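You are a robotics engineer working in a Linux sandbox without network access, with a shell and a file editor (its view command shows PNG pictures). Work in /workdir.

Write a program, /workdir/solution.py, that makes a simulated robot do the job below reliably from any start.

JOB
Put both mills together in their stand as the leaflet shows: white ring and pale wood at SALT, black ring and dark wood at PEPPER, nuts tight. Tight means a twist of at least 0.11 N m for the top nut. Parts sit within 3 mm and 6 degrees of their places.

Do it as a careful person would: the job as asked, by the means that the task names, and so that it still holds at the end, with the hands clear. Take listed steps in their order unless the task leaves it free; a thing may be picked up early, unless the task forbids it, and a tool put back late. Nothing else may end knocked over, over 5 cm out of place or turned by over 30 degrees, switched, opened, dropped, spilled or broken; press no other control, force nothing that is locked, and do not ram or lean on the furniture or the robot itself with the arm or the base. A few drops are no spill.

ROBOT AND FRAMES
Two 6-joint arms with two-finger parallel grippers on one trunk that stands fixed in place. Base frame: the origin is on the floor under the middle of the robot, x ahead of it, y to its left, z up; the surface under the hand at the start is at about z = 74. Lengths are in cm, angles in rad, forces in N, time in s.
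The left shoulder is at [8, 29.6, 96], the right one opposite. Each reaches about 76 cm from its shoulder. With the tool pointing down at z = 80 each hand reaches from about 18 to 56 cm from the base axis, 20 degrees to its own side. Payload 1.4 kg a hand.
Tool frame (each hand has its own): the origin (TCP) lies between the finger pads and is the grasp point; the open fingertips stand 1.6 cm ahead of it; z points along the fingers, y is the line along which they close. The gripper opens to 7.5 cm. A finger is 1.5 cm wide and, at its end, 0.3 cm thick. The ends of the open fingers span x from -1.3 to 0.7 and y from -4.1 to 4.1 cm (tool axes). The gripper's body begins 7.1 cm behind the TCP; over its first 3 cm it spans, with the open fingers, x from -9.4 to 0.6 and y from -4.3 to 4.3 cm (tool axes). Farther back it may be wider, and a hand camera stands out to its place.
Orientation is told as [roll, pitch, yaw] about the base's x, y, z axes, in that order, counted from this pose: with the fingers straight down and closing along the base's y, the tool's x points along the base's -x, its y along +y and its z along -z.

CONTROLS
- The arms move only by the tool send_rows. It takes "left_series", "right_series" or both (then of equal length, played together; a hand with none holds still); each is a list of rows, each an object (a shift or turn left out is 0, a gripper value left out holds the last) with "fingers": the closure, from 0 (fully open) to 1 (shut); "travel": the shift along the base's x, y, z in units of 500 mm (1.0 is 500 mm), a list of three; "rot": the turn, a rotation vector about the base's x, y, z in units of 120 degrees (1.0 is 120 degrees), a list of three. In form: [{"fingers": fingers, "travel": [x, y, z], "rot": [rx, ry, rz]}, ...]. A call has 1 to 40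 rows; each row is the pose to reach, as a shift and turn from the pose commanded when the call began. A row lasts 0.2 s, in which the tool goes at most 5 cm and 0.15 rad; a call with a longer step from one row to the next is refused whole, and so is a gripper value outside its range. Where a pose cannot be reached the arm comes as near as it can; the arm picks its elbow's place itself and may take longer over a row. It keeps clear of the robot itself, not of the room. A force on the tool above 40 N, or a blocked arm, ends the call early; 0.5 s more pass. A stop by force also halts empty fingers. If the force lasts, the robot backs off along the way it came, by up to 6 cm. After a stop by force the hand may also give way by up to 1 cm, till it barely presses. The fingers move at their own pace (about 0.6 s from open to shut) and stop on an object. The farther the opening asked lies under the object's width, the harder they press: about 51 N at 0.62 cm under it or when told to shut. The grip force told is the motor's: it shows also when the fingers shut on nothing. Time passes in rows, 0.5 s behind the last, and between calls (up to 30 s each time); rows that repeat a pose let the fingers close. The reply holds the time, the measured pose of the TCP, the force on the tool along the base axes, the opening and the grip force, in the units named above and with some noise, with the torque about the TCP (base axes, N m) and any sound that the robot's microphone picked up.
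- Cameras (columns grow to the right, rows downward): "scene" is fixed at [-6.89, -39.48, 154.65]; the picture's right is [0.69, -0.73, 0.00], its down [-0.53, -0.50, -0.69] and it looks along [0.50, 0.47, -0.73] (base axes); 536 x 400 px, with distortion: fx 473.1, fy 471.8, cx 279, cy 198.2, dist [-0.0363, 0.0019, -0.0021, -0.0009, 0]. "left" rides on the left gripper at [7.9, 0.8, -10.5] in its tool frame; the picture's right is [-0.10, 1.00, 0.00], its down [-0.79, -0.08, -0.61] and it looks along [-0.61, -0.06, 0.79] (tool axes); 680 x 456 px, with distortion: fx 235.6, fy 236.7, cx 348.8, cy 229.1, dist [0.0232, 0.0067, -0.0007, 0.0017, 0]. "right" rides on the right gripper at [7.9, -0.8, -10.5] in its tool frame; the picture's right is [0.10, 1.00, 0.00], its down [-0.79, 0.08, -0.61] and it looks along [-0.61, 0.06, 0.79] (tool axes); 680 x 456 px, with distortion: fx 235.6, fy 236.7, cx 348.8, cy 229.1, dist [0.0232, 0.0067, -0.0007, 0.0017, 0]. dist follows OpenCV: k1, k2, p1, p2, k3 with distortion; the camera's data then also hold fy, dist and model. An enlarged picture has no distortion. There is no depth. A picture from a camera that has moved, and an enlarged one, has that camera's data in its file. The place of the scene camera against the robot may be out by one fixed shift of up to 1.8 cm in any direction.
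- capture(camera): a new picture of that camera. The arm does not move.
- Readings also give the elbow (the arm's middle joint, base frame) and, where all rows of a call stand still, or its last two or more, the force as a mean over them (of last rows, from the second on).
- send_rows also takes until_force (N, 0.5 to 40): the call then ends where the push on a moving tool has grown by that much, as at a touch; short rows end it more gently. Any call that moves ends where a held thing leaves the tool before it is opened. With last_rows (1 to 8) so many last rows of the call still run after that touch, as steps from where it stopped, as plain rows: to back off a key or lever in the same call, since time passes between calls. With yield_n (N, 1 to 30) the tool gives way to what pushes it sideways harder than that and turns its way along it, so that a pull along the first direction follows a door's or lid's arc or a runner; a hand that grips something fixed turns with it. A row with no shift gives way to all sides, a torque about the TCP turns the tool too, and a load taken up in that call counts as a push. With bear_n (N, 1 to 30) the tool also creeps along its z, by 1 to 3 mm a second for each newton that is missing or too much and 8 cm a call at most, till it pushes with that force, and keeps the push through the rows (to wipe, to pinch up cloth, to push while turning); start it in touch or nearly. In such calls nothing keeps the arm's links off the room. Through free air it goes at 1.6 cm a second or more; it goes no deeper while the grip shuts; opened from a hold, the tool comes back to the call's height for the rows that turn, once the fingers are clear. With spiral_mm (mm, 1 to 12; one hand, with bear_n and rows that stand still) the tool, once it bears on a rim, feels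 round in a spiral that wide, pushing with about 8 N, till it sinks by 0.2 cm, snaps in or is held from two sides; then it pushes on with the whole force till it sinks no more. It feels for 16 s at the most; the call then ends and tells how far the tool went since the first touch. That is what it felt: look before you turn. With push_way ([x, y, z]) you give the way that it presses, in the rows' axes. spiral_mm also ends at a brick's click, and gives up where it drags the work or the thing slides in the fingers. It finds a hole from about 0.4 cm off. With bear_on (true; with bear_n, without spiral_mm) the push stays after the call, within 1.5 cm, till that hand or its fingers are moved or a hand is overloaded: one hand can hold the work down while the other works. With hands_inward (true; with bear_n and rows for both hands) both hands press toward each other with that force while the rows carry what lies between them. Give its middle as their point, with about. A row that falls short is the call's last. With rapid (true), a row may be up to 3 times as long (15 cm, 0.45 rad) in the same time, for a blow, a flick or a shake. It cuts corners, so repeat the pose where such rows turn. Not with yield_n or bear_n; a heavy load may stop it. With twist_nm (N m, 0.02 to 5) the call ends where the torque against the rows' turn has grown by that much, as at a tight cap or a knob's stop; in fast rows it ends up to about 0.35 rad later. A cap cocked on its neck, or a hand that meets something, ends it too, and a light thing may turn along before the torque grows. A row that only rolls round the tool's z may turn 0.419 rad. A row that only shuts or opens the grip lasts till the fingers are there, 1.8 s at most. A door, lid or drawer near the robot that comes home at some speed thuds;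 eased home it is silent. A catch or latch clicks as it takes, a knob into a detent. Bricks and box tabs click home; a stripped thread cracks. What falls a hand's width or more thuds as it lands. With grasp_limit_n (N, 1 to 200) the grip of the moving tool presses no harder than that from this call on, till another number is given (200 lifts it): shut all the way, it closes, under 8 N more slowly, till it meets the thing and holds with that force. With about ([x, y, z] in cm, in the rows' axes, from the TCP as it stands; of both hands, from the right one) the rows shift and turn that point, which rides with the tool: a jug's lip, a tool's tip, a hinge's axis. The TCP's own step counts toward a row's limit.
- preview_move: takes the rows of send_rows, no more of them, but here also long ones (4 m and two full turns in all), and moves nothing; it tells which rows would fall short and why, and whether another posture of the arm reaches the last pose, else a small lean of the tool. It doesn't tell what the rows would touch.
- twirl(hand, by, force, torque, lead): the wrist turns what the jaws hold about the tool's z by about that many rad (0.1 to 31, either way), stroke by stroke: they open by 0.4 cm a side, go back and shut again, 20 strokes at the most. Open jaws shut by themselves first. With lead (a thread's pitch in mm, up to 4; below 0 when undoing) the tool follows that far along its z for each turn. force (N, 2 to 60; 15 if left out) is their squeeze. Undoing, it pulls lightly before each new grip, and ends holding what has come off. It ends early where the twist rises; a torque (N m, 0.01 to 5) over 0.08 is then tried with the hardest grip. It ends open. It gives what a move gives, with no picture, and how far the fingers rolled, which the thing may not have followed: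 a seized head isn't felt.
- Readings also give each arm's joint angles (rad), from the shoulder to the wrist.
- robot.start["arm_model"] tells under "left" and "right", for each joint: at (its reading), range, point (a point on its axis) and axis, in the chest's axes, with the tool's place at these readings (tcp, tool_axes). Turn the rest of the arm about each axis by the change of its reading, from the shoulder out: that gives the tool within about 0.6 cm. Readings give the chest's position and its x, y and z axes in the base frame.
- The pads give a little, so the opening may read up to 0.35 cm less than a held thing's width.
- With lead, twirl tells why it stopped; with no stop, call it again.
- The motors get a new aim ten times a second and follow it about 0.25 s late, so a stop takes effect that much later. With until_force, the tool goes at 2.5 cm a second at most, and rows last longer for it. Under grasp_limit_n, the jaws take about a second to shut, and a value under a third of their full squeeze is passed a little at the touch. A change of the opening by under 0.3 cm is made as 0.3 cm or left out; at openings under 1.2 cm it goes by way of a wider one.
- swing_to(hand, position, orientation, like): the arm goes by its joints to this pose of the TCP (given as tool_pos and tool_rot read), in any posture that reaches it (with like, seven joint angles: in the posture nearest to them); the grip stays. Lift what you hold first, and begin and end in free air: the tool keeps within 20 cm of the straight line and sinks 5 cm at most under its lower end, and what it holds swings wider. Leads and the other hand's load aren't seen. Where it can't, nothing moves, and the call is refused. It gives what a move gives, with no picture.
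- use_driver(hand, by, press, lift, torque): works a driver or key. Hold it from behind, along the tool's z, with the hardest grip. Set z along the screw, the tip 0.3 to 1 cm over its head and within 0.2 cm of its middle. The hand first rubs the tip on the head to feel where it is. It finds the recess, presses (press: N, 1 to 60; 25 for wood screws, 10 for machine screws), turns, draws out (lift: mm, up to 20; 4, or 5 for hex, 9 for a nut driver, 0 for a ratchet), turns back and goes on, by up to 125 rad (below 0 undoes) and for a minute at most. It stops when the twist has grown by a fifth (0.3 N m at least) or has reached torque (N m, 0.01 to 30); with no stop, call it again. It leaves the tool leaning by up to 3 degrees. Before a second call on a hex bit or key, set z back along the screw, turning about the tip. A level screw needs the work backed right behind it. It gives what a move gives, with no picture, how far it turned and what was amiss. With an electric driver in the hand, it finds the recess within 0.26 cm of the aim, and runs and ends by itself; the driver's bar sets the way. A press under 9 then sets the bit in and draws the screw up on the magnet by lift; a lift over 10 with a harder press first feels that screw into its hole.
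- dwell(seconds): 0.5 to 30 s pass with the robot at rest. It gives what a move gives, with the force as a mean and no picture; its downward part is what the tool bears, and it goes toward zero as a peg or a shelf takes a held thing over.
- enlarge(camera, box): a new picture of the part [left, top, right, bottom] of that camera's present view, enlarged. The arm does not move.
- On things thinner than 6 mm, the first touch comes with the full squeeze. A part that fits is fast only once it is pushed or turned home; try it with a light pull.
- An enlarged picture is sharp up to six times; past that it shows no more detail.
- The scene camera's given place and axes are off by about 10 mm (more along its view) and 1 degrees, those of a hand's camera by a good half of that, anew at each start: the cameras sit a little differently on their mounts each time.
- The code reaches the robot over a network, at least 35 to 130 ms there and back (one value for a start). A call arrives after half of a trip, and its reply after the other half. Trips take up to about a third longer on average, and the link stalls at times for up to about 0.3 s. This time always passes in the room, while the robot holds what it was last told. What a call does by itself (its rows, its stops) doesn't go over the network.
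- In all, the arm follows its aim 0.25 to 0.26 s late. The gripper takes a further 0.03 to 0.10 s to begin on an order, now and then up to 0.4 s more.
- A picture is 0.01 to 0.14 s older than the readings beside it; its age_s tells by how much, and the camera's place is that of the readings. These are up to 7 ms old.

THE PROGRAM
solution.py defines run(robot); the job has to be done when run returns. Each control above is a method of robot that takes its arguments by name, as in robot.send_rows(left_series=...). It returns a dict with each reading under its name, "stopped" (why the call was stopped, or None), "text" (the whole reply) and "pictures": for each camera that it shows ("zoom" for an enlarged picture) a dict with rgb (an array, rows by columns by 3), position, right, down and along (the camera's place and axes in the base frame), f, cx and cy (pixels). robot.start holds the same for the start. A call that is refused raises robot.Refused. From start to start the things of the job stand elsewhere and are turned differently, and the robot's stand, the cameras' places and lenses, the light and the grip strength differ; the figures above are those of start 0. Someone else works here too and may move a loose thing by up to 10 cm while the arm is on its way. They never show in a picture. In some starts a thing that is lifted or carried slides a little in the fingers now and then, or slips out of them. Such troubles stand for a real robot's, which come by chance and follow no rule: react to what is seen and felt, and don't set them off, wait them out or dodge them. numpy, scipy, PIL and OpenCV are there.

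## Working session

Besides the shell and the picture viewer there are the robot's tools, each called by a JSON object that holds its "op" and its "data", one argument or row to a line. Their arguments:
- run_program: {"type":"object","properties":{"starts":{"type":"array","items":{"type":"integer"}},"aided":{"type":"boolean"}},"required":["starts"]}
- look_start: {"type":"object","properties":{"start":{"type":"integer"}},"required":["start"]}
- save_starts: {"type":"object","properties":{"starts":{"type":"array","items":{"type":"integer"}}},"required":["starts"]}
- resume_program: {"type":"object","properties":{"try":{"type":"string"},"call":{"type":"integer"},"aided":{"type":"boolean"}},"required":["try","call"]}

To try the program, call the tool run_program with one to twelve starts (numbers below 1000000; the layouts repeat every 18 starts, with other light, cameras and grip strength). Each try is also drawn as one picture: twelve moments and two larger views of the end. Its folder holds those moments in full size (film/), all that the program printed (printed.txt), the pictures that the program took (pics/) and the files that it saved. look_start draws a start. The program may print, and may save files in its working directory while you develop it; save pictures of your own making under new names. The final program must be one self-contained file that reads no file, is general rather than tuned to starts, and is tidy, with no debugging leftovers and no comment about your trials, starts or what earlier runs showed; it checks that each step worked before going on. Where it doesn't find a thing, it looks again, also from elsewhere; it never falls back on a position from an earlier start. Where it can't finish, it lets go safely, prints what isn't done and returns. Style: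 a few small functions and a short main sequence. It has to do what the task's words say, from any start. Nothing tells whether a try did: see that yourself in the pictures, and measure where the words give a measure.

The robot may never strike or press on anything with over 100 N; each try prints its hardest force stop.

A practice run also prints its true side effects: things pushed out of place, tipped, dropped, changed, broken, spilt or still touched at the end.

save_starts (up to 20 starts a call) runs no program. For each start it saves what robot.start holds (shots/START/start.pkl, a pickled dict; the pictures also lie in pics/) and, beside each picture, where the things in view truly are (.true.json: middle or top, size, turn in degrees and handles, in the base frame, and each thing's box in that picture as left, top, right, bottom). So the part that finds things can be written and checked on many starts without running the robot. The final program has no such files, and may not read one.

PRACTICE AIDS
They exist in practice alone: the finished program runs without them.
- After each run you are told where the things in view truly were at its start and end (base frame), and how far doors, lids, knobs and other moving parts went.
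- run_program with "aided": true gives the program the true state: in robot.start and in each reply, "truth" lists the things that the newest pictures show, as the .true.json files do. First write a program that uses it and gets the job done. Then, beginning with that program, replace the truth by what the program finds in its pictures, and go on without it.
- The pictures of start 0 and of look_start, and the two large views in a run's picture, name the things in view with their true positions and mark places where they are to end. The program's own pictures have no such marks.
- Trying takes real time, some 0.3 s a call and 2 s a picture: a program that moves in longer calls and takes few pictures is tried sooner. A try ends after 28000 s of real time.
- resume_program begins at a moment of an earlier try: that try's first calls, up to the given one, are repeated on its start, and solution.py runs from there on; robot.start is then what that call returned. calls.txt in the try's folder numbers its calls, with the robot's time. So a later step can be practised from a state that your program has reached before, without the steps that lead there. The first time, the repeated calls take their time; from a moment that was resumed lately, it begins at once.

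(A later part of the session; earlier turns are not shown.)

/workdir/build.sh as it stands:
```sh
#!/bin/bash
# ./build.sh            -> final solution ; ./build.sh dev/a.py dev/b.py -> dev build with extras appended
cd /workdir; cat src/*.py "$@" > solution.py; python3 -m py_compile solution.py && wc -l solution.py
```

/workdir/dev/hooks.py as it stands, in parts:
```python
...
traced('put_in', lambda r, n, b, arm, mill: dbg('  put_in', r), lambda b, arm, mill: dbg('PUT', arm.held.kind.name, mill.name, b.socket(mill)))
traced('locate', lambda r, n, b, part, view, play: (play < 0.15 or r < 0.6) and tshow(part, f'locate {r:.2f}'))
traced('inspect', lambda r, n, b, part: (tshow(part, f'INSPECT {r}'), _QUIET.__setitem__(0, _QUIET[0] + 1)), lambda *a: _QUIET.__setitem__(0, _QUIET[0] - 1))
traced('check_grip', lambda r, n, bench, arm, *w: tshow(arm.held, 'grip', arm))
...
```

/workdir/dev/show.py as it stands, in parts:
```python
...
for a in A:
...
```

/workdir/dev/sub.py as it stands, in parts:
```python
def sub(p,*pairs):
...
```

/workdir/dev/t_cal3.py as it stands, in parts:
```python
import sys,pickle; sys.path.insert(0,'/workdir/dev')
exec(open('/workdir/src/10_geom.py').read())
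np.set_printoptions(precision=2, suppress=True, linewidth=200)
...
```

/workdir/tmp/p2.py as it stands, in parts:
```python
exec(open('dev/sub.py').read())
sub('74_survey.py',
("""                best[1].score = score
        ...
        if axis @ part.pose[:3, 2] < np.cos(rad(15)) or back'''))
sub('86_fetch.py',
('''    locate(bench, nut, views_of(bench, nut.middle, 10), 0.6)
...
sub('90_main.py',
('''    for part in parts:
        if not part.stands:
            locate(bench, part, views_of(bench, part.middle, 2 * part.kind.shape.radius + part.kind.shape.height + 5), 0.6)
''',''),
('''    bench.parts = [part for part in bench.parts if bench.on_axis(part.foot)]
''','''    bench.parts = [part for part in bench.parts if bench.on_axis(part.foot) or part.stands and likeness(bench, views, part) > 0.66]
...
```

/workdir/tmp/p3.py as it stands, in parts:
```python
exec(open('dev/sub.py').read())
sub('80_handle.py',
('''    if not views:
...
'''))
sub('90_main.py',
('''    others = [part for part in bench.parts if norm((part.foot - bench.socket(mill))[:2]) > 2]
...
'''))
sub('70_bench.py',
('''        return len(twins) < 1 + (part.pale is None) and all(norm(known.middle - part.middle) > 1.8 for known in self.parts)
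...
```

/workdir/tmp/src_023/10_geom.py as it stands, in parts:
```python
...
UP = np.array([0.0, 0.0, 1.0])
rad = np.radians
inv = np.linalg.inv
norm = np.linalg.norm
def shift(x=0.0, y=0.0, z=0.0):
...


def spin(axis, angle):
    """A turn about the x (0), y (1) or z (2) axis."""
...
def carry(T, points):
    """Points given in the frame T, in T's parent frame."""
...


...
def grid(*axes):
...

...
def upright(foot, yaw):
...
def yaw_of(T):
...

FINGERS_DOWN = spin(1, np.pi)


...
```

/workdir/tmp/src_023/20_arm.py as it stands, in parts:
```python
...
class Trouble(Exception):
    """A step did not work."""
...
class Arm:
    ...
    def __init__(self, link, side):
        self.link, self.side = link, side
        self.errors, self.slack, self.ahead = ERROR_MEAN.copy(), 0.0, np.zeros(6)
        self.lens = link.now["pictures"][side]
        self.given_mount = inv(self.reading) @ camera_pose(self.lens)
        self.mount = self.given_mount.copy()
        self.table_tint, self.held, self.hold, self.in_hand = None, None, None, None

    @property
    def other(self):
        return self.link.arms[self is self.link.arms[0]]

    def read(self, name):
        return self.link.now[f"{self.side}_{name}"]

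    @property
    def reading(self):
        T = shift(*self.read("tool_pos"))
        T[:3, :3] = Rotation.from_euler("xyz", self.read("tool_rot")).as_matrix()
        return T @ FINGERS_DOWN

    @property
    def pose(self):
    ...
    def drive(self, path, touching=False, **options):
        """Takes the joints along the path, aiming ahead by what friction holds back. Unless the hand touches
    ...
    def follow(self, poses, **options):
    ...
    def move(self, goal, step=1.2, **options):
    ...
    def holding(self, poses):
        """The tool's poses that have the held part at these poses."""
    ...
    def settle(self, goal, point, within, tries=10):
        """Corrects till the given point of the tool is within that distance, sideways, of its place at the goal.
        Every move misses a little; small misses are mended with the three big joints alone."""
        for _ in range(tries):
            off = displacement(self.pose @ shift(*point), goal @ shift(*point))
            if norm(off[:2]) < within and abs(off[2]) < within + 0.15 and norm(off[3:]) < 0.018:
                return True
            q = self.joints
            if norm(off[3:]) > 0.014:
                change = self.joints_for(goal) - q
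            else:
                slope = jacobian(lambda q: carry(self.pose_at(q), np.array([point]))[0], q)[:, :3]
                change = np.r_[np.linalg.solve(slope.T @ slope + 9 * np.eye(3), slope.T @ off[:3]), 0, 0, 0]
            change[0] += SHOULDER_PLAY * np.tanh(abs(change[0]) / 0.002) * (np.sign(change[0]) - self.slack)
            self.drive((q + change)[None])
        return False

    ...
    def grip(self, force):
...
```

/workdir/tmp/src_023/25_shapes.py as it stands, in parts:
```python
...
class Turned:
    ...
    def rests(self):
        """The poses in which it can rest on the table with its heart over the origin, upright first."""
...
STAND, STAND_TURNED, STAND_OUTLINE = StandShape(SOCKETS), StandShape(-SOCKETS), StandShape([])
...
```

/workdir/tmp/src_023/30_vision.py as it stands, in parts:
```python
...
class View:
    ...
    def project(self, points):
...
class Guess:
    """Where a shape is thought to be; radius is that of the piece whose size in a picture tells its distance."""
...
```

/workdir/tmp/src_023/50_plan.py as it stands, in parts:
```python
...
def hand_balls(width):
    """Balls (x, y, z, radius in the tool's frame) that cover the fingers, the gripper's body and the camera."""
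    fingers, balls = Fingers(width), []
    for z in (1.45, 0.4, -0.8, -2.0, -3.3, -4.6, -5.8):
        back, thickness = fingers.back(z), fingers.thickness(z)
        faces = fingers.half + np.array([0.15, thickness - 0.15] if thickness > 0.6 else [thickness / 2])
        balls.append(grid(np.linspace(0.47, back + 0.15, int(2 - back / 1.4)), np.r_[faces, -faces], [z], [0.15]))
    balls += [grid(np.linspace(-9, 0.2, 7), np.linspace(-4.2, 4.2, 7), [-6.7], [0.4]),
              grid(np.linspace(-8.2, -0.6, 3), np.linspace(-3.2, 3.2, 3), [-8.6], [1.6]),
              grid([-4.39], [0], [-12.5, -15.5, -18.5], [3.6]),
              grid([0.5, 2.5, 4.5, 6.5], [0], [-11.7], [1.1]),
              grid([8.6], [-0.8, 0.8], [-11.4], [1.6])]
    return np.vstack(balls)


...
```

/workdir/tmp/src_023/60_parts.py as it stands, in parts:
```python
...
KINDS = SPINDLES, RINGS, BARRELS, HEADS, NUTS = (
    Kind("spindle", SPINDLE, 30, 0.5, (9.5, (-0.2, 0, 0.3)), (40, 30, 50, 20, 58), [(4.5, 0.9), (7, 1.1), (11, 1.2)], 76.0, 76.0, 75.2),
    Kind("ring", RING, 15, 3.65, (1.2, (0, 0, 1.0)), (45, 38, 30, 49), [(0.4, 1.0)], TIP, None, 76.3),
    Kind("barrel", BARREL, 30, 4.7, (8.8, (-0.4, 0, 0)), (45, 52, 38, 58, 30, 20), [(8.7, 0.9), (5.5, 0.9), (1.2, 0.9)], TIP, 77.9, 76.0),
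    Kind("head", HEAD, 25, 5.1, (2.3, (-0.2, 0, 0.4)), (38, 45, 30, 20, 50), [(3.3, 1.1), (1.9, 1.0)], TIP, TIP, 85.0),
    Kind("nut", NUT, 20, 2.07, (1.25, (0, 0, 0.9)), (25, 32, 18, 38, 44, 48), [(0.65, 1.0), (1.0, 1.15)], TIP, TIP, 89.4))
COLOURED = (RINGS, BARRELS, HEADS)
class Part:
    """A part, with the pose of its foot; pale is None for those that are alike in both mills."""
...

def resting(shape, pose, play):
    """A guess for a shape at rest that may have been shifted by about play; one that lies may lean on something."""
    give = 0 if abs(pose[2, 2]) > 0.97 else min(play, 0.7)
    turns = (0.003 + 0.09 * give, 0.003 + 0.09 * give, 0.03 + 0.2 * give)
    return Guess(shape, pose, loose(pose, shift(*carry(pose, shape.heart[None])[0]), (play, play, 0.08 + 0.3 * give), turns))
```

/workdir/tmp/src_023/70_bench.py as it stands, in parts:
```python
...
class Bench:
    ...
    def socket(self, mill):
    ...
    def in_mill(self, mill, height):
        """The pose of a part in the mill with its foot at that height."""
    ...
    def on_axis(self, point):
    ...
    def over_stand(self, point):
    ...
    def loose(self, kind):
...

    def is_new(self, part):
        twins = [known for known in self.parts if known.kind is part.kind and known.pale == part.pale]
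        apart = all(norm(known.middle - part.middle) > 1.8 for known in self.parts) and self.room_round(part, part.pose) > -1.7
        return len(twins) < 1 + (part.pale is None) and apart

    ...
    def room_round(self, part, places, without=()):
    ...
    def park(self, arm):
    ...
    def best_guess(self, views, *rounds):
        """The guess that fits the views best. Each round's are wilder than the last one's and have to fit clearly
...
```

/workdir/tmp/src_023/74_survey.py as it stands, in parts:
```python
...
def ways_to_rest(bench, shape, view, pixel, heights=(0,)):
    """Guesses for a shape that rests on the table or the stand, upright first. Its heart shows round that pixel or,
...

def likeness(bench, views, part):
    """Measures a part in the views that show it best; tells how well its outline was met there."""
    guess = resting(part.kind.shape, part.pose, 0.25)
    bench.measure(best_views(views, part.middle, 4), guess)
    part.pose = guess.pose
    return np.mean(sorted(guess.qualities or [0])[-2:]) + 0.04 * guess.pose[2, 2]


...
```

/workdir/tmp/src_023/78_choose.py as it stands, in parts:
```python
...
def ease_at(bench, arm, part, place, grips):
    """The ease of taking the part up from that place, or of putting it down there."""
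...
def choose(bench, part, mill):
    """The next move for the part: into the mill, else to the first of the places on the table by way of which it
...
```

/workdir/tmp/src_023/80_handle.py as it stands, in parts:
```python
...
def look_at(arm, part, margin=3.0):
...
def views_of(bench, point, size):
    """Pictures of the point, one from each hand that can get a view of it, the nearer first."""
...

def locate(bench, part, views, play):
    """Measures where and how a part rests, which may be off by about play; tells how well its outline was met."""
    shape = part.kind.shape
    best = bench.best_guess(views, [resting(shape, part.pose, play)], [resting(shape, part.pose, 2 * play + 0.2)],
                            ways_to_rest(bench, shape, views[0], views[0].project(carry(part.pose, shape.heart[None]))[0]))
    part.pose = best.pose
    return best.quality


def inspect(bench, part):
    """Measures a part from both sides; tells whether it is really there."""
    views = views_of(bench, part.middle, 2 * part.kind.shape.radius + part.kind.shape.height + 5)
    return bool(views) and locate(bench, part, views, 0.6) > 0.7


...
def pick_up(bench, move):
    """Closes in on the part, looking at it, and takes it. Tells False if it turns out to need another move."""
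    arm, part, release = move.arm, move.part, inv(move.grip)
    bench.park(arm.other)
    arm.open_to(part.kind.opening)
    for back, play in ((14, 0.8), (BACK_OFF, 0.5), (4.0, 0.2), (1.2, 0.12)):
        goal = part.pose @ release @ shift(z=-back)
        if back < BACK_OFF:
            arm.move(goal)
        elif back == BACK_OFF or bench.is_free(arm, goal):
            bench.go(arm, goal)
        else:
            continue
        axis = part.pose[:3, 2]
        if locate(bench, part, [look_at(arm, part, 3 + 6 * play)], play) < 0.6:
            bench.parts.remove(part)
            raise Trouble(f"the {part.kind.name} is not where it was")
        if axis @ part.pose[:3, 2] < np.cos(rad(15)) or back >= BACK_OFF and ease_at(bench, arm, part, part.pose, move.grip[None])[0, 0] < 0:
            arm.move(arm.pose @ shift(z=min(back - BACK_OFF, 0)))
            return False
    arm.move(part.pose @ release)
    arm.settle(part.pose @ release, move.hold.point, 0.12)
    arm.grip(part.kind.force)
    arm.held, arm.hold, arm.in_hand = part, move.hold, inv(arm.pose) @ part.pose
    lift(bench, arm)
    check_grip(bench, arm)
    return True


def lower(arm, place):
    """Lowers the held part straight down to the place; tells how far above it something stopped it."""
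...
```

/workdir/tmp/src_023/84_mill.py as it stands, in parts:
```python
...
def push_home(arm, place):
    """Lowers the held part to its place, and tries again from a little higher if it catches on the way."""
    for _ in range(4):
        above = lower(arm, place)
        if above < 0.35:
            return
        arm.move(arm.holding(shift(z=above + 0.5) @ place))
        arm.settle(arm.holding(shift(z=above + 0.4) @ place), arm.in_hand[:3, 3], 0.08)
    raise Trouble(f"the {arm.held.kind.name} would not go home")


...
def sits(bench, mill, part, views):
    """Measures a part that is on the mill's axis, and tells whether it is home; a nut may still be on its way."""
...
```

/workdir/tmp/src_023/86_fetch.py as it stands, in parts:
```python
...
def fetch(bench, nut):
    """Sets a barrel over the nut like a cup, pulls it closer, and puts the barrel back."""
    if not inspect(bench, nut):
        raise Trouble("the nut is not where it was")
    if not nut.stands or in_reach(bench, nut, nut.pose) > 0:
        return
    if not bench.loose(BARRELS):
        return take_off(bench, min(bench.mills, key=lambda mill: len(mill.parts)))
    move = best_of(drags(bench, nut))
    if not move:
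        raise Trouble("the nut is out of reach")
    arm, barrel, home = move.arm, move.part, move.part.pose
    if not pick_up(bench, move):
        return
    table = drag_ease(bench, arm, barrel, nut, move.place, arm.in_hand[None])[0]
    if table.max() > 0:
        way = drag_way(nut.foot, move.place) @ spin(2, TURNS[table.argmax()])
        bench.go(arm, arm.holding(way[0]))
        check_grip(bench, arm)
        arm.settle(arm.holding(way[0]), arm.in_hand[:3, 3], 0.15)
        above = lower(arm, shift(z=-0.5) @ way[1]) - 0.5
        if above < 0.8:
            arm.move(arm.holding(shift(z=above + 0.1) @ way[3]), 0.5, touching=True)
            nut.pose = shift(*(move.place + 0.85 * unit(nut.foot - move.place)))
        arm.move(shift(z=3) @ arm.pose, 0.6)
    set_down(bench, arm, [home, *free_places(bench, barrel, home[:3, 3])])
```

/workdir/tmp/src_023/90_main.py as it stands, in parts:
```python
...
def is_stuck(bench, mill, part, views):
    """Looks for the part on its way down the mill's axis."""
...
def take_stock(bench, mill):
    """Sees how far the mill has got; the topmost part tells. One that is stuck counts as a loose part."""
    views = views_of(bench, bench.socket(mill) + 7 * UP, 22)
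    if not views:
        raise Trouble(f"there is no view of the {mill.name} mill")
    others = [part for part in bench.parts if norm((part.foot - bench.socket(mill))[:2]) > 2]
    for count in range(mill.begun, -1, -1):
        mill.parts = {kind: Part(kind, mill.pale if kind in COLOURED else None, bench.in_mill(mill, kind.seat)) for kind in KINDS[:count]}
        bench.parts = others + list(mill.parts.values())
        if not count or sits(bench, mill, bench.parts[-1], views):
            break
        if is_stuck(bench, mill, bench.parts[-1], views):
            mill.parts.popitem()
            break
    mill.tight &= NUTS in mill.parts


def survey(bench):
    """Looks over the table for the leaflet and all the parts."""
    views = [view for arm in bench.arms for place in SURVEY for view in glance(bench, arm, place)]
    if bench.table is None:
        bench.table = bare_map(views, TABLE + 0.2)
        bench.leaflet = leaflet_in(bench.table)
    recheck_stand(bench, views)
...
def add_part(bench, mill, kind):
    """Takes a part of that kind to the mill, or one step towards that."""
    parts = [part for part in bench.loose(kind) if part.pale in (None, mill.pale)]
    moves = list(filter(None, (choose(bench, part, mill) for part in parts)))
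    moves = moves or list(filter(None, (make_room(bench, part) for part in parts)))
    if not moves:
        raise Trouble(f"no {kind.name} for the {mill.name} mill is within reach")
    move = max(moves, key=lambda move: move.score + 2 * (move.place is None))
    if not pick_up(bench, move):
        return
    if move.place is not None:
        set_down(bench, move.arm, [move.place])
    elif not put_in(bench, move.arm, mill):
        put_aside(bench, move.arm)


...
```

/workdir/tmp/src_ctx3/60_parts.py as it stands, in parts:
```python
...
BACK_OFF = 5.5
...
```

```bash
cd /workdir && for s in 57 62; do echo == $s; grep -v "    m \[\|stroke\|gap \|watch\|  cal " runs/022_start$s/log.txt | cut -c1-190 | awk '/DROP nut/{f=1} f' | grep -v "round 0" | head -48; done
```

```text
== 57
[ 434 p136  627.0] TEXT DROP nut from [53.89 29.76 77.89]
[ 437 p136  636.1] TROUBLE dropped on purpose @ ['add_part', 'put_in', 'put_in', 'go', 'try_to_go', 'travel', 'follow', 'drive']
[ 482 p162  697.0]   sits True nut foot [49.97 18.99 89.08] ax [0.7 0.2] | err [  6.83 -16.    14.88] z 74.0 tilt 89 yaw 104.0
[ 482 p162  697.0] STOCK salt 5 -> 5
[ 488 p164  719.8]   sits True head foot [61.46 16.68 85.  ] ax [0. 0.] | err [-0.09 -0.02  0.  ] z 85.0 tilt 0 yaw 26.0
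[ 488 p164  719.8] STOCK pepper 4 -> 4
[ 488 p164  719.8] SURVEY [('nu', 62.3, -15.1), ('sp', 50.1, 18.9), ('riP', 50.1, 18.9), ('baP', 50.1, 18.9), ('heP', 50.1, 18.9), ('nu', 50.0, 19.0), ('sp', 61.5, 16.7), ('riD', 61.5, 16.7)
[ 488 p164  719.8] SCREW salt
[ 495 p166  737.5] TROUBLE the nut is not on its spindle @ ['screw_on', 'gap_under_nut']
[ 539 p192  797.2]   sits False nut foot [50.11 18.82 89.16] ax [ 0.2 -0.1] | err [  6.96 -16.18  14.96] z 74.0 tilt 89 yaw 104.0
[ 539 p192  797.2]   stuck False nut foot [50.08 18.9  89.9 ] ax [0. 0.] | err [  6.92 -16.1   15.7 ] z 74.0 tilt 89 yaw 104.0
[ 539 p192  797.2]   sits True head foot [50.08 18.9  85.  ] ax [0. 0.] | err [-0.08 -0.    0.  ] z 85.0 tilt 0 yaw -148.0
[ 539 p192  797.2] STOCK salt 5 -> 4
[ 545 p194  822.4]   sits True head foot [61.46 16.68 85.  ] ax [0. 0.] | err [-0.09 -0.02  0.  ] z 85.0 tilt 0 yaw 26.0
[ 545 p194  822.4] STOCK pepper 4 -> 4
[ 551 p196  847.4]     b [194, 195] NUT round 2 q [0.8  0.62] d [-0.44 -0.13 -0.01] turn 107 all [0.36, 0.49, 0.62]
[ 551 p196  847.4]   INSPECT True nut foot [42.19 34.77 75.05] ax [55.2 15.4] | err [-0.1   0.01 -0.03] z 74.0 tilt 89 yaw 104.0
[ 551 p196  847.4] SURVEY [('nu', 62.3, -15.1), ('sp', 50.1, 18.9), ('riP', 50.1, 18.9), ('baP', 50.1, 18.9), ('heP', 50.1, 18.9), ('sp', 61.5, 16.7), ('riD', 61.5, 16.7), ('baD', 61.5, 16.7
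[ 551 p196  847.4] PICK nut right [ 62.28 -15.07  73.93] angle 32.0 score 5.5 to [37.  0. 74.]
[ 560 p200  892.3]   locate 0.76 nut foot [ 62.51 -15.15  73.82] ax [-0.1 -0.1] | err [-0.05 -0.15 -0.18] z 74.0 tilt 0 yaw -83.0
[ 564 p201  901.5]   grip    nut foot [ 62.46 -15.12  76.58] ax [-0.3 -0.1] | err [ 0.   -0.02 -0.02] z 76.6 tilt 0 yaw -83.0 | w 2.08 F [ 8  2 -2]
[ 568 p201  910.9]    lower 3 above 0.13 off [0.16 0.18]
[ 571 p201  914.5]   set down
[ 571 p201  914.5] PICK nut left [37.  0. 74.] angle 25.0 score 5.6 to None
[ 581 p205  964.2]   locate 0.76 nut foot [37.12 -0.02 74.01] ax [-0.1  0.3] | err [-0.14 -0.11  0.01] z 74.0 tilt 0 yaw -53.0
[ 587 p206  974.4]   grip    nut foot [37.15 -0.01 76.5 ] ax [-0.3  0.6] | err [-0.01 -0.2   0.1 ] z 76.4 tilt 0 yaw -53.0 | w 2.08 F [-2  0 -2]
[ 587 p206  974.4] PUT nut salt [50.08 18.9  76.  ]
[ 590 p207  984.7]   grip    nut foot [49.91 18.86 92.44] ax [ 0. -0.] | err [ 0.05 -0.24 -0.06] z 92.5 tilt 0 yaw -19.0 | w 2.08 F [0 0 0]
[ 594 p209  986.9]    gate [50.14 18.76 90.4 ] from socket [ 0.06 -0.14]
[ 602 p211  994.6]    gate [50.12 18.89 90.54] from socket [ 0.04 -0.01]
[ 607 p211 1000.2]   in      nut foot [50.01 18.9  89.99] ax [ 1.  -0.1] | err [-0.02 -0.01 -0.01] z 90.0 tilt 0 yaw -19.0 | w 2.08 F [2 0 0]
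[ 613 p212 1013.1]   sits True nut foot [50.04 18.88 89.94] ax [0.3 0.5] | err [-0.   -0.11 -0.06] z 90.0 tilt 0 yaw -101.0
[ 613 p212 1013.1]   put_in True
[ 613 p212 1013.1] SCREW salt
[ 729 p229 1246.3] STOPPED send_rows stopped in row 13 (left hand): the torque grew by the amount asked; the commanded pose is now the measured one
[ 736 p230 1255.3] STOPPED send_rows stopped in row 3 (left hand): the torque grew by the amount asked; the commanded pose is now the measured one
[ 739 p230 1258.8] PICK nut left [42.19 34.77 75.05] angle 76.0 score 4.2 to [32.65 47.35 75.08]
[ 742 p231 1286.1]   locate 0.50 nut foot [42.19 34.77 75.05] ax [55.2 15.4] | err [-0.1   0.01 -0.03] z 74.0 tilt 89 yaw 104.0
[ 742 p231 1286.1] TROUBLE the nut is not where it was @ ['add_part', 'pick_up']
[ 786 p257 1346.8]   sits True nut foot [50.01 19.14 89.38] ax [0.  0.3] | err [-0.04  0.24 -0.02] z 89.4 tilt 0 yaw -40.0
[ 786 p257 1346.8] STOCK salt 5 -> 5
[ 792 p259 1370.3]   sits True head foot [61.46 16.68 85.  ] ax [0. 0.] | err [-0.09 -0.02  0.  ] z 85.0 tilt 0 yaw 26.0
[ 792 p259 1370.3] STOCK pepper 4 -> 4
[ 798 p261 1395.2]     b [259, 260] NUT round 2 q [0.8  0.87] d [-0.33 -0.55 -0.11] turn 108 all [0.45, 0.32, 0.8]
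[ 798 p261 1395.2]   INSPECT True nut foot [42.22 34.75 75.01] ax [55.3 14.8] | err [-0.06 -0.01 -0.08] z 74.0 tilt 89 yaw 104.0
[ 798 p261 1395.2] SURVEY [('sp', 50.1, 18.9), ('riP', 50.1, 18.9), ('baP', 50.1, 18.9), ('heP', 50.1, 18.9), ('nu', 50.0, 19.1), ('sp', 61.5, 16.7), ('riD', 61.5, 16.7), ('baD', 61.5, 16.7)
[ 798 p261 1395.2] PICK nut left [42.22 34.75 75.01] angle 76.0 score 4.2 to [32.65 47.35 75.08]
[ 802 p262 1432.0]   locate 0.43 nut foot [42.22 34.75 75.01] ax [55.3 14.8] | err [-0.06 -0.01 -0.08] z 74.0 tilt 89 yaw 104.0
== 62
[ 664 p201 1078.5] TEXT DROP nut from [ 55.22 -20.13  80.17]
[ 667 p201 1087.3] TROUBLE dropped on purpose @ ['add_part', 'put_in', 'put_in', 'go', 'try_to_go', 'travel', 'follow', 'drive']
[ 714 p227 1151.8]   sits True nut foot [49.96  5.75 90.56] ax [-0.   0.1] | err [-0.04 -0.13  1.16] z 89.4 tilt 0 yaw -66.0
[ 714 p227 1151.8] STOCK salt 5 -> 5
[ 719 p229 1169.8]   sits False nut foot [58.78 -1.75 89.4 ] ax [0. 0.] | err [ 8.78 -7.64  0.  ] z 89.4 tilt 0 yaw -66.0
[ 719 p229 1169.8]   stuck False nut foot [58.57 -2.32 91.2 ] ax [-7.6  5. ] | err [ 8.45 -8.13  1.79] z 89.4 tilt 0 yaw -66.0
[ 719 p229 1169.8]   sits True head foot [58.78 -1.75 85.  ] ax [0. 0.] | err [-0.12 -0.04  0.  ] z 85.0 tilt 0 yaw 132.0
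[ 719 p229 1169.8] STOCK pepper 5 -> 4
[ 719 p229 1169.8] SURVEY [('nu', 57.9, -19.0), ('sp', 50.0, 5.8), ('riP', 50.0, 5.8), ('baP', 50.0, 5.8), ('heP', 50.0, 5.8), ('nu', 50.0, 5.8), ('sp', 58.8, -1.8), ('riD', 58.8, -1.8), ('b
[ 719 p229 1169.8] PICK nut right [ 57.88 -19.03  76.16] angle 48.0 score 4.7 to None
[ 723 p230 1182.5]     b [229] NUT round 1 q [0.28] d [0. 0. 0.] turn 0 all [0.11, 0.28, 0.0]
[ 723 p230 1182.5]   locate 0.28 nut foot [ 57.88 -19.03  76.16] ax [-1.5 -0.7] | err [-0.95 -0.03  1.96] z 73.5 tilt 89 yaw -79.0
[ 723 p230 1182.5] TROUBLE the nut is not where it was @ ['add_part', 'pick_up']
[ 768 p256 1245.5]   sits True nut foot [50.    5.83 89.31] ax [0.1 0.2] | err [ 0.   -0.06 -0.09] z 89.4 tilt 0 yaw -66.0
[ 768 p256 1245.5] STOCK salt 5 -> 5
[ 773 p258 1262.8]   sits False nut foot [58.78 -1.75 89.4 ] ax [0. 0.] | err [ 8.78 -7.64  0.  ] z 89.4 tilt 0 yaw -66.0
[ 773 p258 1262.8]   stuck False nut foot [58.78 -1.75 89.9 ] ax [0. 0.] | err [ 8.78 -7.64  0.5 ] z 89.4 tilt 0 yaw -66.0
[ 773 p258 1262.8]   sits True head foot [58.78 -1.75 85.  ] ax [0. 0.] | err [-0.12 -0.04  0.  ] z 85.0 tilt 0 yaw 132.0
[ 773 p258 1262.8] STOCK pepper 5 -> 4
[ 773 p258 1262.8] SURVEY [('sp', 50.0, 5.8), ('riP', 50.0, 5.8), ('baP', 50.0, 5.8), ('heP', 50.0, 5.8), ('nu', 50.0, 5.8), ('sp', 58.8, -1.8), ('riD', 58.8, -1.8), ('baD', 58.8, -1.8), ('h
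[ 773 p258 1262.8] PICK nut right [ 58.75 -18.96  73.99] angle 48.0 score 4.7 to None
[ 777 p259 1275.9]     b [258] NUT round 2 q [0.82] d [-0.01 -0.05  0.16] turn 89 all [0.42, 0.41, 0.82]
[ 778 p259 1278.3]   replan
[ 778 p259 1278.3] PICK nut right [ 59.62 -18.84  75.04] angle 68.0 score 4.1 to [ 47.   -29.08  75.08]
[ 787 p263 1314.8]   locate 0.83 nut foot [ 59.88 -18.84  74.98] ax [-56.1 -11.6] | err [ 0.19 -0.01 -0.1 ] z 73.5 tilt 89 yaw -79.0
[ 791 p264 1320.4]   grip    nut foot [ 59.81 -18.84  77.79] ax [-56.2 -11.1] | err [0.13 0.1  0.01] z 76.3 tilt 89 yaw -79.0 | w 2.13 F [ 4  1 -2]
[ 795 p264 1329.2]    lower 3 above 0.26 off [-0.06 -0.04]
[ 798 p264 1332.8]   set down
[ 798 p264 1332.8] PICK nut right [ 47.   -29.08  75.08] angle 52.0 score 4.4 to [ 42. -24.  74.]
[ 806 p267 1363.5]   locate 0.58 nut foot [ 46.84 -28.99  75.09] ax [  0.2 -57.3] | err [-0.26  0.13  0.01] z 73.5 tilt 89 yaw 0.0
[ 806 p267 1363.5] TROUBLE the nut is not where it was @ ['add_part', 'pick_up']
[ 851 p293 1430.0]   sits True nut foot [50.    5.82 89.31] ax [0.2 0.1] | err [ 0.   -0.06 -0.09] z 89.4 tilt 0 yaw -66.0
[ 851 p293 1430.0] STOCK salt 5 -> 5
[ 856 p295 1447.4]   sits False nut foot [58.79 -1.87 90.5 ] ax [ 0. -0.] | err [ 8.79 -7.75  1.1 ] z 89.4 tilt 0 yaw -66.0
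[ 856 p295 1447.4]   stuck False nut foot [58.78 -1.75 89.9 ] ax [0. 0.] | err [ 8.78 -7.64  0.5 ] z 89.4 tilt 0 yaw -66.0
[ 856 p295 1447.4]   sits True head foot [58.78 -1.75 85.  ] ax [0. 0.] | err [-0.12 -0.04  0.  ] z 85.0 tilt 0 yaw 132.0
[ 856 p295 1447.4] STOCK pepper 5 -> 4
[ 856 p295 1447.4] SURVEY [('sp', 50.0, 5.8), ('riP', 50.0, 5.8), ('baP', 50.0, 5.8), ('heP', 50.0, 5.8), ('nu', 50.0, 5.8), ('sp', 58.8, -1.8), ('riD', 58.8, -1.8), ('baD', 58.8, -1.8), ('h
[ 856 p295 1447.4] PICK nut right [ 46.74 -30.    74.01] angle 48.0 score 4.7 to None
[ 860 p296 1461.6]     b [295] NUT round 2 q [0.87] d [-0.   -0.09  0.23] turn 95 all [0.46, 0.46, 0.87]
[ 861 p296 1463.9]   replan
[ 861 p296 1463.9] PICK nut right [ 46.57 -29.21  75.22] angle 68.0 score 4.4 to [ 37.   -18.92  75.08]
[ 864 p297 1493.2]   locate 0.50 nut foot [ 46.57 -29.21  75.22] ax [ 11.2 -56. ] | err [-0.36 -0.08  0.04] z 73.5 tilt 89 yaw 0.0
[ 864 p297 1493.2] TROUBLE the nut is not where it was @ ['add_part', 'pick_up']
[ 908 p323 1555.7]   sits True nut foot [50.05  5.84 89.14] ax [0. 0.] | err [ 0.05 -0.04 -0.26] z 89.4 tilt 0 yaw -66.0
[ 908 p323 1555.7] STOCK salt 5 -> 5
[ 913 p325 1573.1]   sits False nut foot [58.77 -1.74 89.5 ] ax [0.  0.1] | err [ 8.78 -7.63  0.1 ] z 89.4 tilt 0 yaw -66.0
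[ 913 p325 1573.1]   stuck False nut foot [58.5  -1.47 89.18] ax [-5.8 -2.5] | err [ 8.41 -7.39 -0.22] z 89.4 tilt 0 yaw -66.0
```

```bash
cd /workdir && python3 dev/show.py 3 0.7 022/57:230,261,160,161 022/62:266,296,225,226 022/69:311
```

```text
(no output)
```

View /workdir/tmp/a.png

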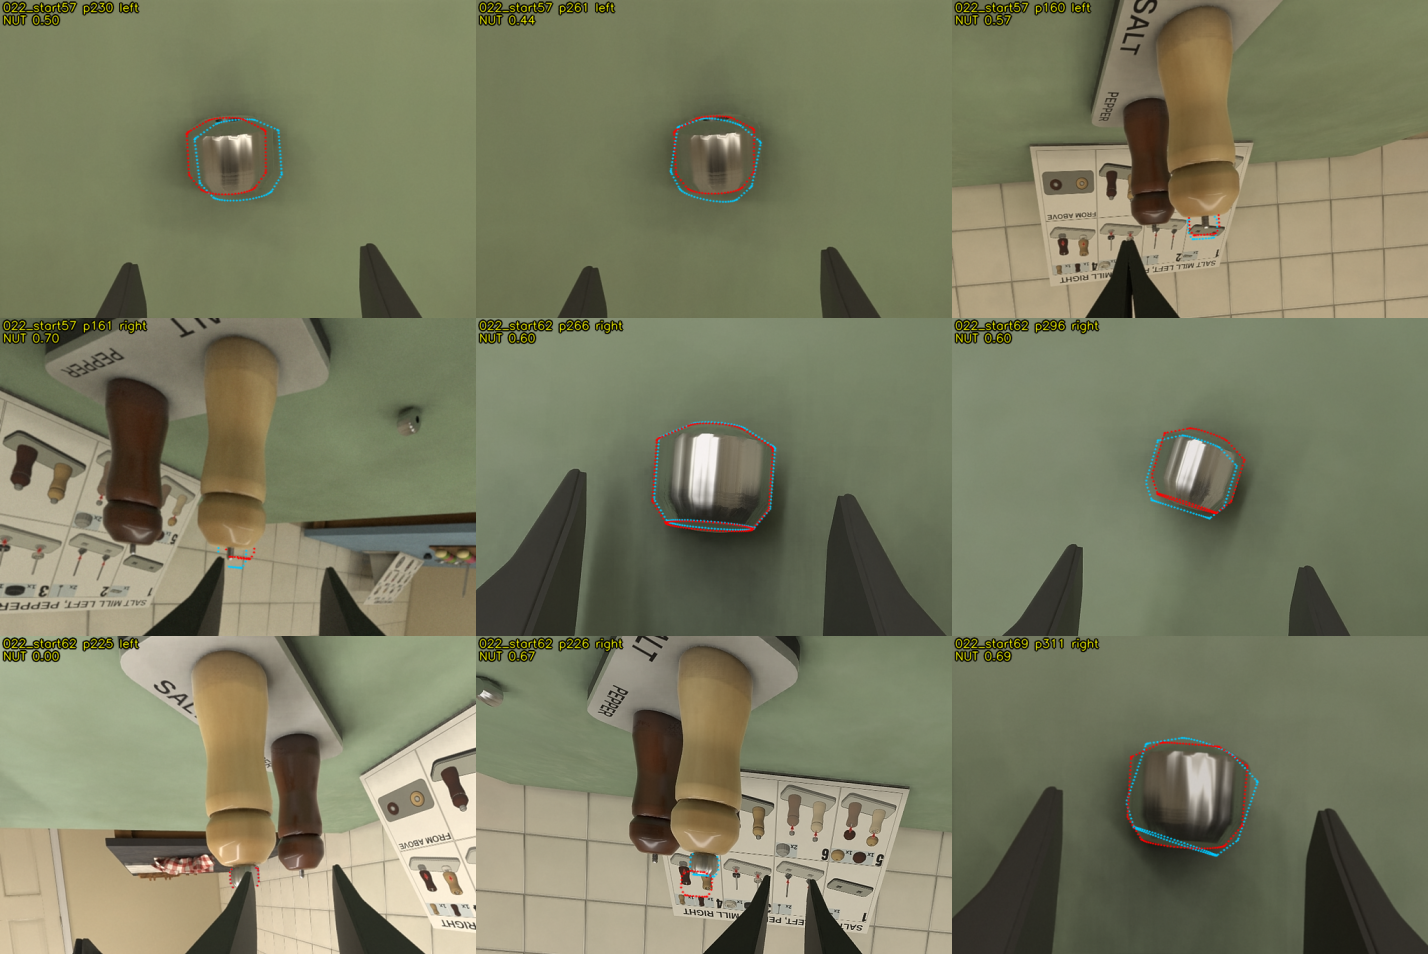

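```bash
cd /workdir && grep -h -B3 "is not where it was" runs/02[012]_start*/log.txt | grep "  b \[" | sed 's/.*b \[[0-9, ]*\] //' | awk '{print $1,$5,$6}' | sort | awk '{printf "%s %s | ",$1,$2} END{print ""}'
python3 - <<'EOF'
exec(open('/workdir/dev/sub.py').read())
sub('10_geom.py',('''FINGERS_DOWN = spin(1, np.pi)
''','''def spun_like(T, model):
    """T turned about its own z to where it comes nearest to the model."""
    return T @ spin(2, yaw_of(inv(T) @ model))


FINGERS_DOWN = spin(1, np.pi)
'''))
sub('20_arm.py',('''            self.drive((q + change)[None])
        return False''','''            if self.drive((q + change)[None]):
                break
        return False'''))
sub('50_plan.py',('''        balls.append(grid(np.linspace(0.47, back + 0.15, int(2 - back / 1.4)), np.r_[faces, -faces], [z], [0.15]))
''','''        balls.append(grid(np.linspace(0.47, back + 0.15, int(2 - back / 1.4)), np.r_[faces, -faces], [z], [0.15]))
        balls[-1][:, 3] += 0.4 * (balls[-1][:, 0] < -5)
'''))
sub('60_parts.py',('''def resting(shape, pose, play):
    """A guess for a shape at rest that may have been shifted by about play; one that lies may lean on something."""
    give = 0 if abs(pose[2, 2]) > 0.97 else min(play, 0.7)
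    turns = (0.003 + 0.09 * give, 0.003 + 0.09 * give, 0.03 + 0.2 * give)
    return Guess(shape, pose, loose(pose, shift(*carry(pose, shape.heart[None])[0]), (play, play, 0.08 + 0.3 * give), turns))
''','''def resting(shape, pose, play, may_lean=True):
    """A guess for a shape at rest that may have been shifted by about play, and turned if it lies."""
    turn = 0 if abs(pose[2, 2]) > 0.97 else min(play, 0.7)
    lean = turn * may_lean
    turns = (0.003 + 0.09 * lean, 0.003 + 0.09 * lean, 0.03 + 0.2 * turn)
    return Guess(shape, pose, loose(pose, shift(*carry(pose, shape.heart[None])[0]), (play, play, 0.08 + 0.3 * lean), turns))
'''),('''    @property
    def stands(self):''','''    @property
    def heart(self):
        return carry(self.pose, self.kind.shape.heart[None])[0]

    @property
    def stands(self):'''))
sub('74_survey.py',('''def likeness(bench, views, part):
    """Measures a part in the views that show it best; tells how well its outline was met there."""
    guess = resting(part.kind.shape, part.pose, 0.25)
''','''def levelled(bench, part):
    """The nearest pose in which the part rests flat, unless it may lean on something."""
    if not part.stands and bench.room_round(part, part.pose) < 0.5:
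        return part.pose
    rest = min(part.kind.shape.rests(), key=lambda T: abs(T[2, 2] - part.pose[2, 2]))
    place = np.r_[part.heart[:2], STAND.HEIGHT * bench.over_stand(part.heart)]
    return spun_like(upright(place, np.arctan2(*part.pose[1::-1, 2])) @ rest, part.pose)


def likeness(bench, views, part):
    """Measures a part in the views that show it best; tells how well its outline was met there."""
    guess = resting(part.kind.shape, levelled(bench, part), 0.25)
'''))
sub('80_handle.py',('''def locate(bench, part, views, play):
    """Measures where and how a part rests, which may be off by about play; tells how well its outline was met."""
    shape = part.kind.shape
    best = bench.best_guess(views, [resting(shape, part.pose, play)], [resting(shape, part.pose, 2 * play + 0.2)],
                            ways_to_rest(bench, shape, views[0], views[0].project(carry(part.pose, shape.heart[None]))[0]))
    part.pose = best.pose
    return best.quality


def inspect(bench, part):
    """Measures a part from both sides; tells whether it is really there."""
    views = views_of(bench, part.middle, 2 * part.kind.shape.radius + part.kind.shape.height + 5)
    return bool(views) and locate(bench, part, views, 0.6) > 0.7
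''','''def locate(bench, part, views, play, anyhow):
    """Measures a part that may be off by about play and, with anyhow, may rest in another way than was thought.
    Tells how well its outline was met."""
    near = ([resting(part.kind.shape, part.pose, doubt, anyhow)] for doubt in (play, 2 * play + 0.2))
    others = ways_to_rest(bench, part.kind.shape, views[0], views[0].project(part.heart[None])[0]) if anyhow else ()
    best = bench.best_guess(views, *near, others)
    part.pose = spun_like(best.pose, part.pose)
    return best.quality


def inspect(bench, part):
    """Measures a part from both sides; tells whether it is really there."""
    views = views_of(bench, part.middle, 2 * part.kind.shape.radius + part.kind.shape.height + 5)
    there = bool(views) and locate(bench, part, views, 0.6, True) > Guess.SURE
    part.pose = levelled(bench, part)
    return there
'''),('''    arm, part, release = move.arm, move.part, inv(move.grip)
    bench.park(arm.other)
''','''    arm, part, release, axis = move.arm, move.part, inv(move.grip), move.part.pose[:3, 2]
    least = 0.35 if part.kind is NUTS and not part.stands else 0.6  # a fallen nut's flanks mirror the table
    bench.park(arm.other)
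'''),('''        axis = part.pose[:3, 2]
        if locate(bench, part, [look_at(arm, part, 3 + 6 * play)], play) < 0.6:
            bench.parts.remove(part)
            raise Trouble(f"the {part.kind.name} is not where it was")
        if axis @ part.pose[:3, 2] < np.cos(rad(15)) or back >= BACK_OFF and ease_at(bench, arm, part, part.pose, move.grip[None])[0, 0] < 0:
''','''        if locate(bench, part, [look_at(arm, part, 3 + 6 * play)], play, part.stands) < least:
            bench.lose(part)
        awkward = back >= BACK_OFF and ease_at(bench, arm, part, shift(z=0.2) @ part.pose, move.grip[None])[0, 0] < 0
        if awkward or axis @ part.pose[:3, 2] < np.cos(rad(15)):
'''))
sub('70_bench.py',('''    def is_new(self, part):''','''    def lose(self, part):
        self.parts.remove(part)
        raise Trouble(f"the {part.kind.name} is not where it was")

    def is_new(self, part):'''))
sub('86_fetch.py',('''        raise Trouble("the nut is not where it was")
''','''        bench.lose(nut)
'''))
sub('84_mill.py',('''    """Lowers the held part to its place, and tries again from a little higher if it catches on the way."""
    for _ in range(4):
        above = lower(arm, place)
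        if above < 0.35:
            return
        arm.move(arm.holding(shift(z=above + 0.5) @ place))
        arm.settle(arm.holding(shift(z=above + 0.4) @ place), arm.in_hand[:3, 3], 0.08)
''','''    """Lowers the held part to its place. Where it catches, it is raised a little and goes down again circling."""
    angles = np.linspace(0, 2.5 * np.pi, 11)[1:]
    radii = 0.5 * (angles < angles[-1])
    circling = shift(radii * np.cos(angles), radii * np.sin(angles), -np.minimum(0.4 * angles, 1.5))
    for _ in range(4):
        above = lower(arm, place)
        if above < 0.35:
            return
        clear = shift(z=above + 0.45) @ place
        arm.move(arm.holding(clear))
        arm.settle(arm.holding(clear), arm.in_hand[:3, 3], 0.08)
        arm.follow(arm.holding(circling @ clear), touching=True)
'''))
sub('90_main.py',('''    views = views_of(bench, bench.socket(mill) + 7 * UP, 22)
    if not views:
        raise Trouble(f"there is no view of the {mill.name} mill")
    others = [part for part in bench.parts if norm((part.foot - bench.socket(mill))[:2]) > 2]
    for count in range(mill.begun, -1, -1):
        mill.parts = {kind: Part(kind, mill.pale if kind in COLOURED else None, bench.in_mill(mill, kind.seat)) for kind in KINDS[:count]}
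        bench.parts = others + list(mill.parts.values())
        if not count or sits(bench, mill, bench.parts[-1], views):
            break
        if is_stuck(bench, mill, bench.parts[-1], views):
            mill.parts.popitem()
            break
    mill.tight &= NUTS in mill.parts
''','''    mill.parts = {kind: Part(kind, mill.pale if kind in COLOURED else None, bench.in_mill(mill, kind.seat))
                  for kind in KINDS[:mill.begun]}
    bench.parts = [part for part in bench.parts if norm((part.foot - bench.socket(mill))[:2]) > 2] + list(mill.parts.values())
    for kind, part in reversed(list(mill.parts.items())):
        span = kind.entry + kind.shape.height - kind.seat
        views = views_of(bench, part.foot + span / 2 * UP, span + 4)
        if not views:
            raise Trouble(f"there is no view of the {mill.name} mill")
        if sits(bench, mill, part, views):
            return
        del mill.parts[kind]
        mill.tight = False
        if is_stuck(bench, mill, part, views):
            return
        bench.parts.remove(part)
'''),('''    moves = list(filter(None, (choose(bench, part, mill) for part in parts)))
''','''    for part in parts:
        if not (part.stands or bench.on_axis(part.foot) or inspect(bench, part)):
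            bench.lose(part)
    moves = list(filter(None, (choose(bench, part, mill) for part in parts)))
'''))
EOF
python3 dev/t_choose.py 022/55:300:spindle:1 2>&1 | cut -c1-420 | head; grep -n "TROUBLE\|SURVEY\|MAKE_ROOM\|STOPPED" runs/022_start55/log.txt | cut -c1-260 | head -12
```

```text
BARREL [0.35] | BARREL [0.48] | BARREL [0.87] | BARREL [0.95] | BARREL d | BARREL d | BARREL d | BARREL d | HEAD [0.3] | NUT [0.06] | NUT [0.28] | NUT [0.28] | NUT [0.41] | NUT [0.43] | NUT [0.47] | NUT [0.48] | NUT [0.48] | NUT [0.48] | NUT [0.51] | NUT [0.54] | NUT [0.55] | NUT [0.57] | NUT [0.57] | NUT [0.57] | NUT [0.57] | NUT [0.57] | NUT [0.58] | NUT [0.58] | NUT [0.5] | NUT [0.5] | NUT [0.62] | NUT [0.62] | NUT [0.65] | NUT [0.67] | NUT [0.85] | NUT [0.8] | RING [0.08] | RING [0.09] | RING [0.29] | RING [0.2] | RING [0.55] | RING [0.83] | RING [0.84] | RING [0.] | RING [0.] | RING [0.] | RING [0.] | RING [0.] | RING [0.] | RING [0.] | 
022/55:300:spindle:1 foot [63.04 13.09 76.01] axis [ 0.09 -0.98 -0.16] -> <__main__.Move object at 0x7f8f57484590> 0s
  here [{}, {}]
  into [{'9.5/40': (13, 4.7), '9.5/30': (9, 4.7), '9.5/50': (15, 4.7), '9.5/58': (11, 4.7)}, {'9.5/40': (6, 4.4), '9.5/50': (9, 4.7), '9.5/58': (8, 4.7)}]
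  alone [{}, {}]
22:[  91 p 52  140.1] SURVEY [('nu', 55.2, 36.0), ('riP', 50.1, -10.2), ('riD', 58.2, 16.8), ('nu', 60.6, -8.6), ('heP', 44.9, -26.0), ('heD', 48.6, 28.2), ('sp', 71.9, 24.4), ('sp', 68.6, 12.8), ('baP', 65.8, 45.0), ('baD', 71.0, -27.2)] missing [] leaflet Tr
36:[ 110 p 58  175.9] TROUBLE dropped on purpose @ ['add_part', 'put_in', 'put_in', 'go', 'try_to_go', 'travel', 'follow', 'drive']
37:[ 112 p 58  179.6] STOPPED send_rows stopped in row 6 (left hand): the held thing left the tool; the commanded pose is now the measured one
38:[ 112 p 58  179.6] TROUBLE the left arm was stopped (stopped in row 6 (left hand): the held thing left the tool; the commanded pose is now the measured one) @ ['free_hands', 'put_aside', 'set_down', 'try_to_go', 'travel', 'follow', 'drive', 'drive', 'send']
50:[ 164 p 86  270.1] SURVEY [('nu', 55.2, 36.0), ('riP', 50.1, -10.3), ('riD', 58.1, 16.8), ('nu', 60.6, -8.6), ('heP', 44.9, -26.0), ('heD', 48.6, 28.2), ('sp', 71.8, 24.4), ('baP', 65.7, 45.1), ('baD', 71.0, -27.1), ('sp', 63.2, 12.8, 'tilt', 96)] missing [
72:[ 200 p 97  318.6] MAKE_ROOM spindle True
83:[ 223 p102  352.4] MAKE_ROOM spindle True
88:[ 229 p104  365.9] TROUBLE the nut is not where it was @ ['add_part', 'pick_up']
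99:[ 280 p132  461.7] SURVEY [('nu', 55.1, 36.0), ('riP', 50.1, -10.3), ('riD', 62.5, 29.8), ('heP', 44.9, -26.1), ('heD', 48.6, 28.1), ('baP', 65.6, 45.0), ('baD', 71.0, -27.2), ('sp', 44.6, 6.2), ('nu', 66.0, -6.4), ('sp', 63.0, 13.1, 'tilt', 99)] missing []
100:[ 280 p132  461.7] MAKE_ROOM spindle True
111:[ 300 p137  492.1] MAKE_ROOM spindle False
112:[ 300 p137  492.1] TROUBLE no spindle for the pepper mill is within reach @ ['add_part']
```

```bash
cd /workdir && cat dev/t_mc.py; grep -H "left the tool" runs/0{17,18,19,20,21,22}_start*/log.txt | grep STOPPED | cut -c1-110; ./build.sh dev/hooks.py; python3 dev/fake.py 13 30 2>&1 | tail -5 | cut -c1-200
```

```text
"""python3 dev/t_mc.py seed count [kinds] : can parts that fell near their place be got into the mill?"""
exec(open('/workdir/dev/t_choose.py').read().split("if __name__=='__main__':\n  for a in sys.argv[1:]:\n    d,call,kind")[0])
RUNS=[os.path.basename(d) for d in sorted(glob.glob('/workdir/runs/020_start*'))]; ST={}
def fallen(seed,kinds):
    rng=np.random.default_rng(seed); d=RUNS[rng.integers(len(RUNS))]
    if d not in ST:
        r=Run(d); ST[d]=(r,[e for e in r.log if e['kind']=='state' and e['state']['known']][0]['state']); r.log=r.fits=r.views=None
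    b=restore(*ST[d]); kind=kinds[rng.integers(len(kinds))]; m=rng.integers(2)
    for k in KINDS:
        for j,mill in enumerate(b.mills):
            c=[p for p in b.loose(k) if p.pale in (None,mill.pale)]
            if not c: return None
            p=min(c,key=lambda p:norm(p.foot[:2]-[6,0]))
            if k is kind and j==m:
                if ease_of_all(b,p,p.pose).max()<0: return None
                rests=kind.shape.rests(); lying=kind.shape.lying(); home=p.middle
                for _ in range(100):
                    rest=lying if rng.random()<.6 else rests[rng.integers(len(rests))]; rolls=abs(rest[2,2])<.3 and kind is not SPINDLES
                    to=unit(b.socket(mill)-home)*rng.uniform(0,5); xy=home[:2]+to[:2]+rng.normal(size=2)*(9 if rolls else 5 if kind is SPINDLES else 2.5)
                    P=upright([*xy,0],rng.uniform(0,7))@rest
                    if b.room_round(p,P)>-.1 and sample(b.table,((xy-CELLS[0,0])/CELL)[None,None])[0,0]>-2: p.pose=P; return d,b,p,mill
                return None
            p.pose=b.in_mill(mill,k.seat); mill.parts[k]=p
def play(b,p,mill):
    steps=[]
    for _ in range(6):
        mv=choose(b,p,mill) or make_room(b,p)
        if not mv: return steps+['STUCK']
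        steps.append(f"{'' if mv.part is p else 'ROOM '}{mv.arm.side[0]}{tag(mv.part.kind,mv.hold)}({mv.score:.1f})")
        if mv.place is None: return steps+['ok']
        mv.part.pose=mv.place
    return steps+['LOOP']
if __name__=='__main__':
  kinds=[k for k in KINDS if len(sys.argv)<4 or k.name in sys.argv[3]]
  for seed in range(int(sys.argv[1]),int(sys.argv[1])+int(sys.argv[2])):
    got=fallen(seed,kinds)
    if not got: continue
    d,b,p,mill=got; t0=time.time(); reach=min(norm(p.middle[:2]-s[:2]) for s in SHOULDERS.values())
    head=f"{seed} {d[9:]} {p.kind.name} {p.middle[:2].round(0)} ax{p.pose[:3,2].round(1)} reach {reach:.0f} room {b.room_round(p,p.pose):.1f}"
    print(head,*play(b,p,mill),f'{time.time()-t0:.0f}s',flush=True)
runs/018_start16/log.txt:[ 238 p 95  342.6] STOPPED send_rows stopped in row 4 (right hand): the held thing le
runs/021_start43/log.txt:[ 381 p148  581.2] STOPPED send_rows stopped in row 5 (right hand): the held thing le
runs/021_start44/log.txt:[ 279 p121  434.1] STOPPED send_rows stopped in row 4 (left hand): the held thing lef
runs/021_start53/log.txt:[ 177 p 81  268.9] STOPPED send_rows stopped in row 5 (left hand): the held thing lef
runs/022_start54/log.txt:[ 364 p139  627.9] STOPPED send_rows stopped in row 6 (left hand): the held thing lef
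runs/022_start55/log.txt:[ 112 p 58  179.6] STOPPED send_rows stopped in row 6 (left hand): the held thing lef
runs/022_start69/log.txt:[ 634 p230  938.3] STOPPED send_rows stopped in row 4 (right hand): the held thing le
2232 solution.py
    if after: after(r, _N['call'] - n, *a, **k)
              ~~~~~^^^^^^^^^^^^^^^^^^^^^^^^^^^^
TypeError: <lambda>() takes 6 positional arguments but 7 were given

clock 120.2
```

```bash
cd /workdir && sed -i "s/traced('locate', lambda r, n, b, part, view, play: /traced('locate', lambda r, n, b, part, view, play, anyhow: /; s/traced('inspect', lambda r, n, b, part: (tshow(part, f'INSPECT {r}'), _QUIET.__setitem__(0, _QUIET\[0\] + 1)), lambda \*a: _QUIET.__setitem__(0, _QUIET\[0\] - 1))/traced('inspect', lambda r, n, b, part: tshow(part, f'INSPECT {r}'))/" dev/hooks.py && ./build.sh dev/hooks.py && python3 dev/fake.py 13 30 2>&1 | tail -4 | cut -c1-200
(OMP_NUM_THREADS=1 timeout 500 python3 dev/t_mc.py 1000 60 > tmp/mc1.txt 2>&1 &) ; OMP_NUM_THREADS=1 timeout 500 python3 dev/t_mc.py 2000 60 > tmp/mc2.txt 2>&1; sleep 5; cat tmp/mc1.txt tmp/mc2.txt | awk '{k=$3; n[k]++; if($0~/STUCK|LOOP/) s[k]++} END{for(k in n) print k,n[k],s[k]+0}'; grep -h "STUCK\|LOOP" tmp/mc1.txt tmp/mc2.txt | cut -c1-170
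```

```text
2232 solution.py
The salt mill is together and tight.
The pepper mill is together and tight.
clock 739.9000000000008
spindle 14 1
barrel 9 0
nut 7 7
ring 17 2
head 8 1
1007 1 spindle [72. 19.] ax[ 0.3 -0.9 -0.1] reach 67 room 2.1 ROOM l1.2/45(5.4) STUCK 1s
1017 9 nut [48. 26.] ax[-0. -0. -1.] reach 42 room 2.2 STUCK 25s
1025 22 nut [67.  8.] ax[0.8 0.6 0. ] reach 65 room 3.7 STUCK 0s
2002 6 nut [ 54. -11.] ax[-0.  0. -1.] reach 52 room 8.4 STUCK 29s
2008 22 nut [59. 20.] ax[-0.3 -0.8 -0.6] reach 54 room 1.6 STUCK 29s
2009 6 ring [19.  6.] ax[ 0. -1.  0.] reach 28 room 0.5 STUCK 0s
2010 4 ring [66. 55.] ax[ 0.5 -0.9  0. ] reach 65 room 11.9 STUCK 0s
2016 12 nut [ 45. -43.] ax[1.  0.1 0. ] reach 41 room 27.4 STUCK 26s
2017 16 nut [ 43. -29.] ax[-0.8 -0.1 -0.6] reach 37 room 20.0 STUCK 26s
2021 4 head [ 76. -35.] ax[-0.2  1.   0. ] reach 70 room 17.9 STUCK 0s
2025 16 nut [35. 30.] ax[-0.6  0.8  0. ] reach 29 room 17.4 STUCK 25s
```

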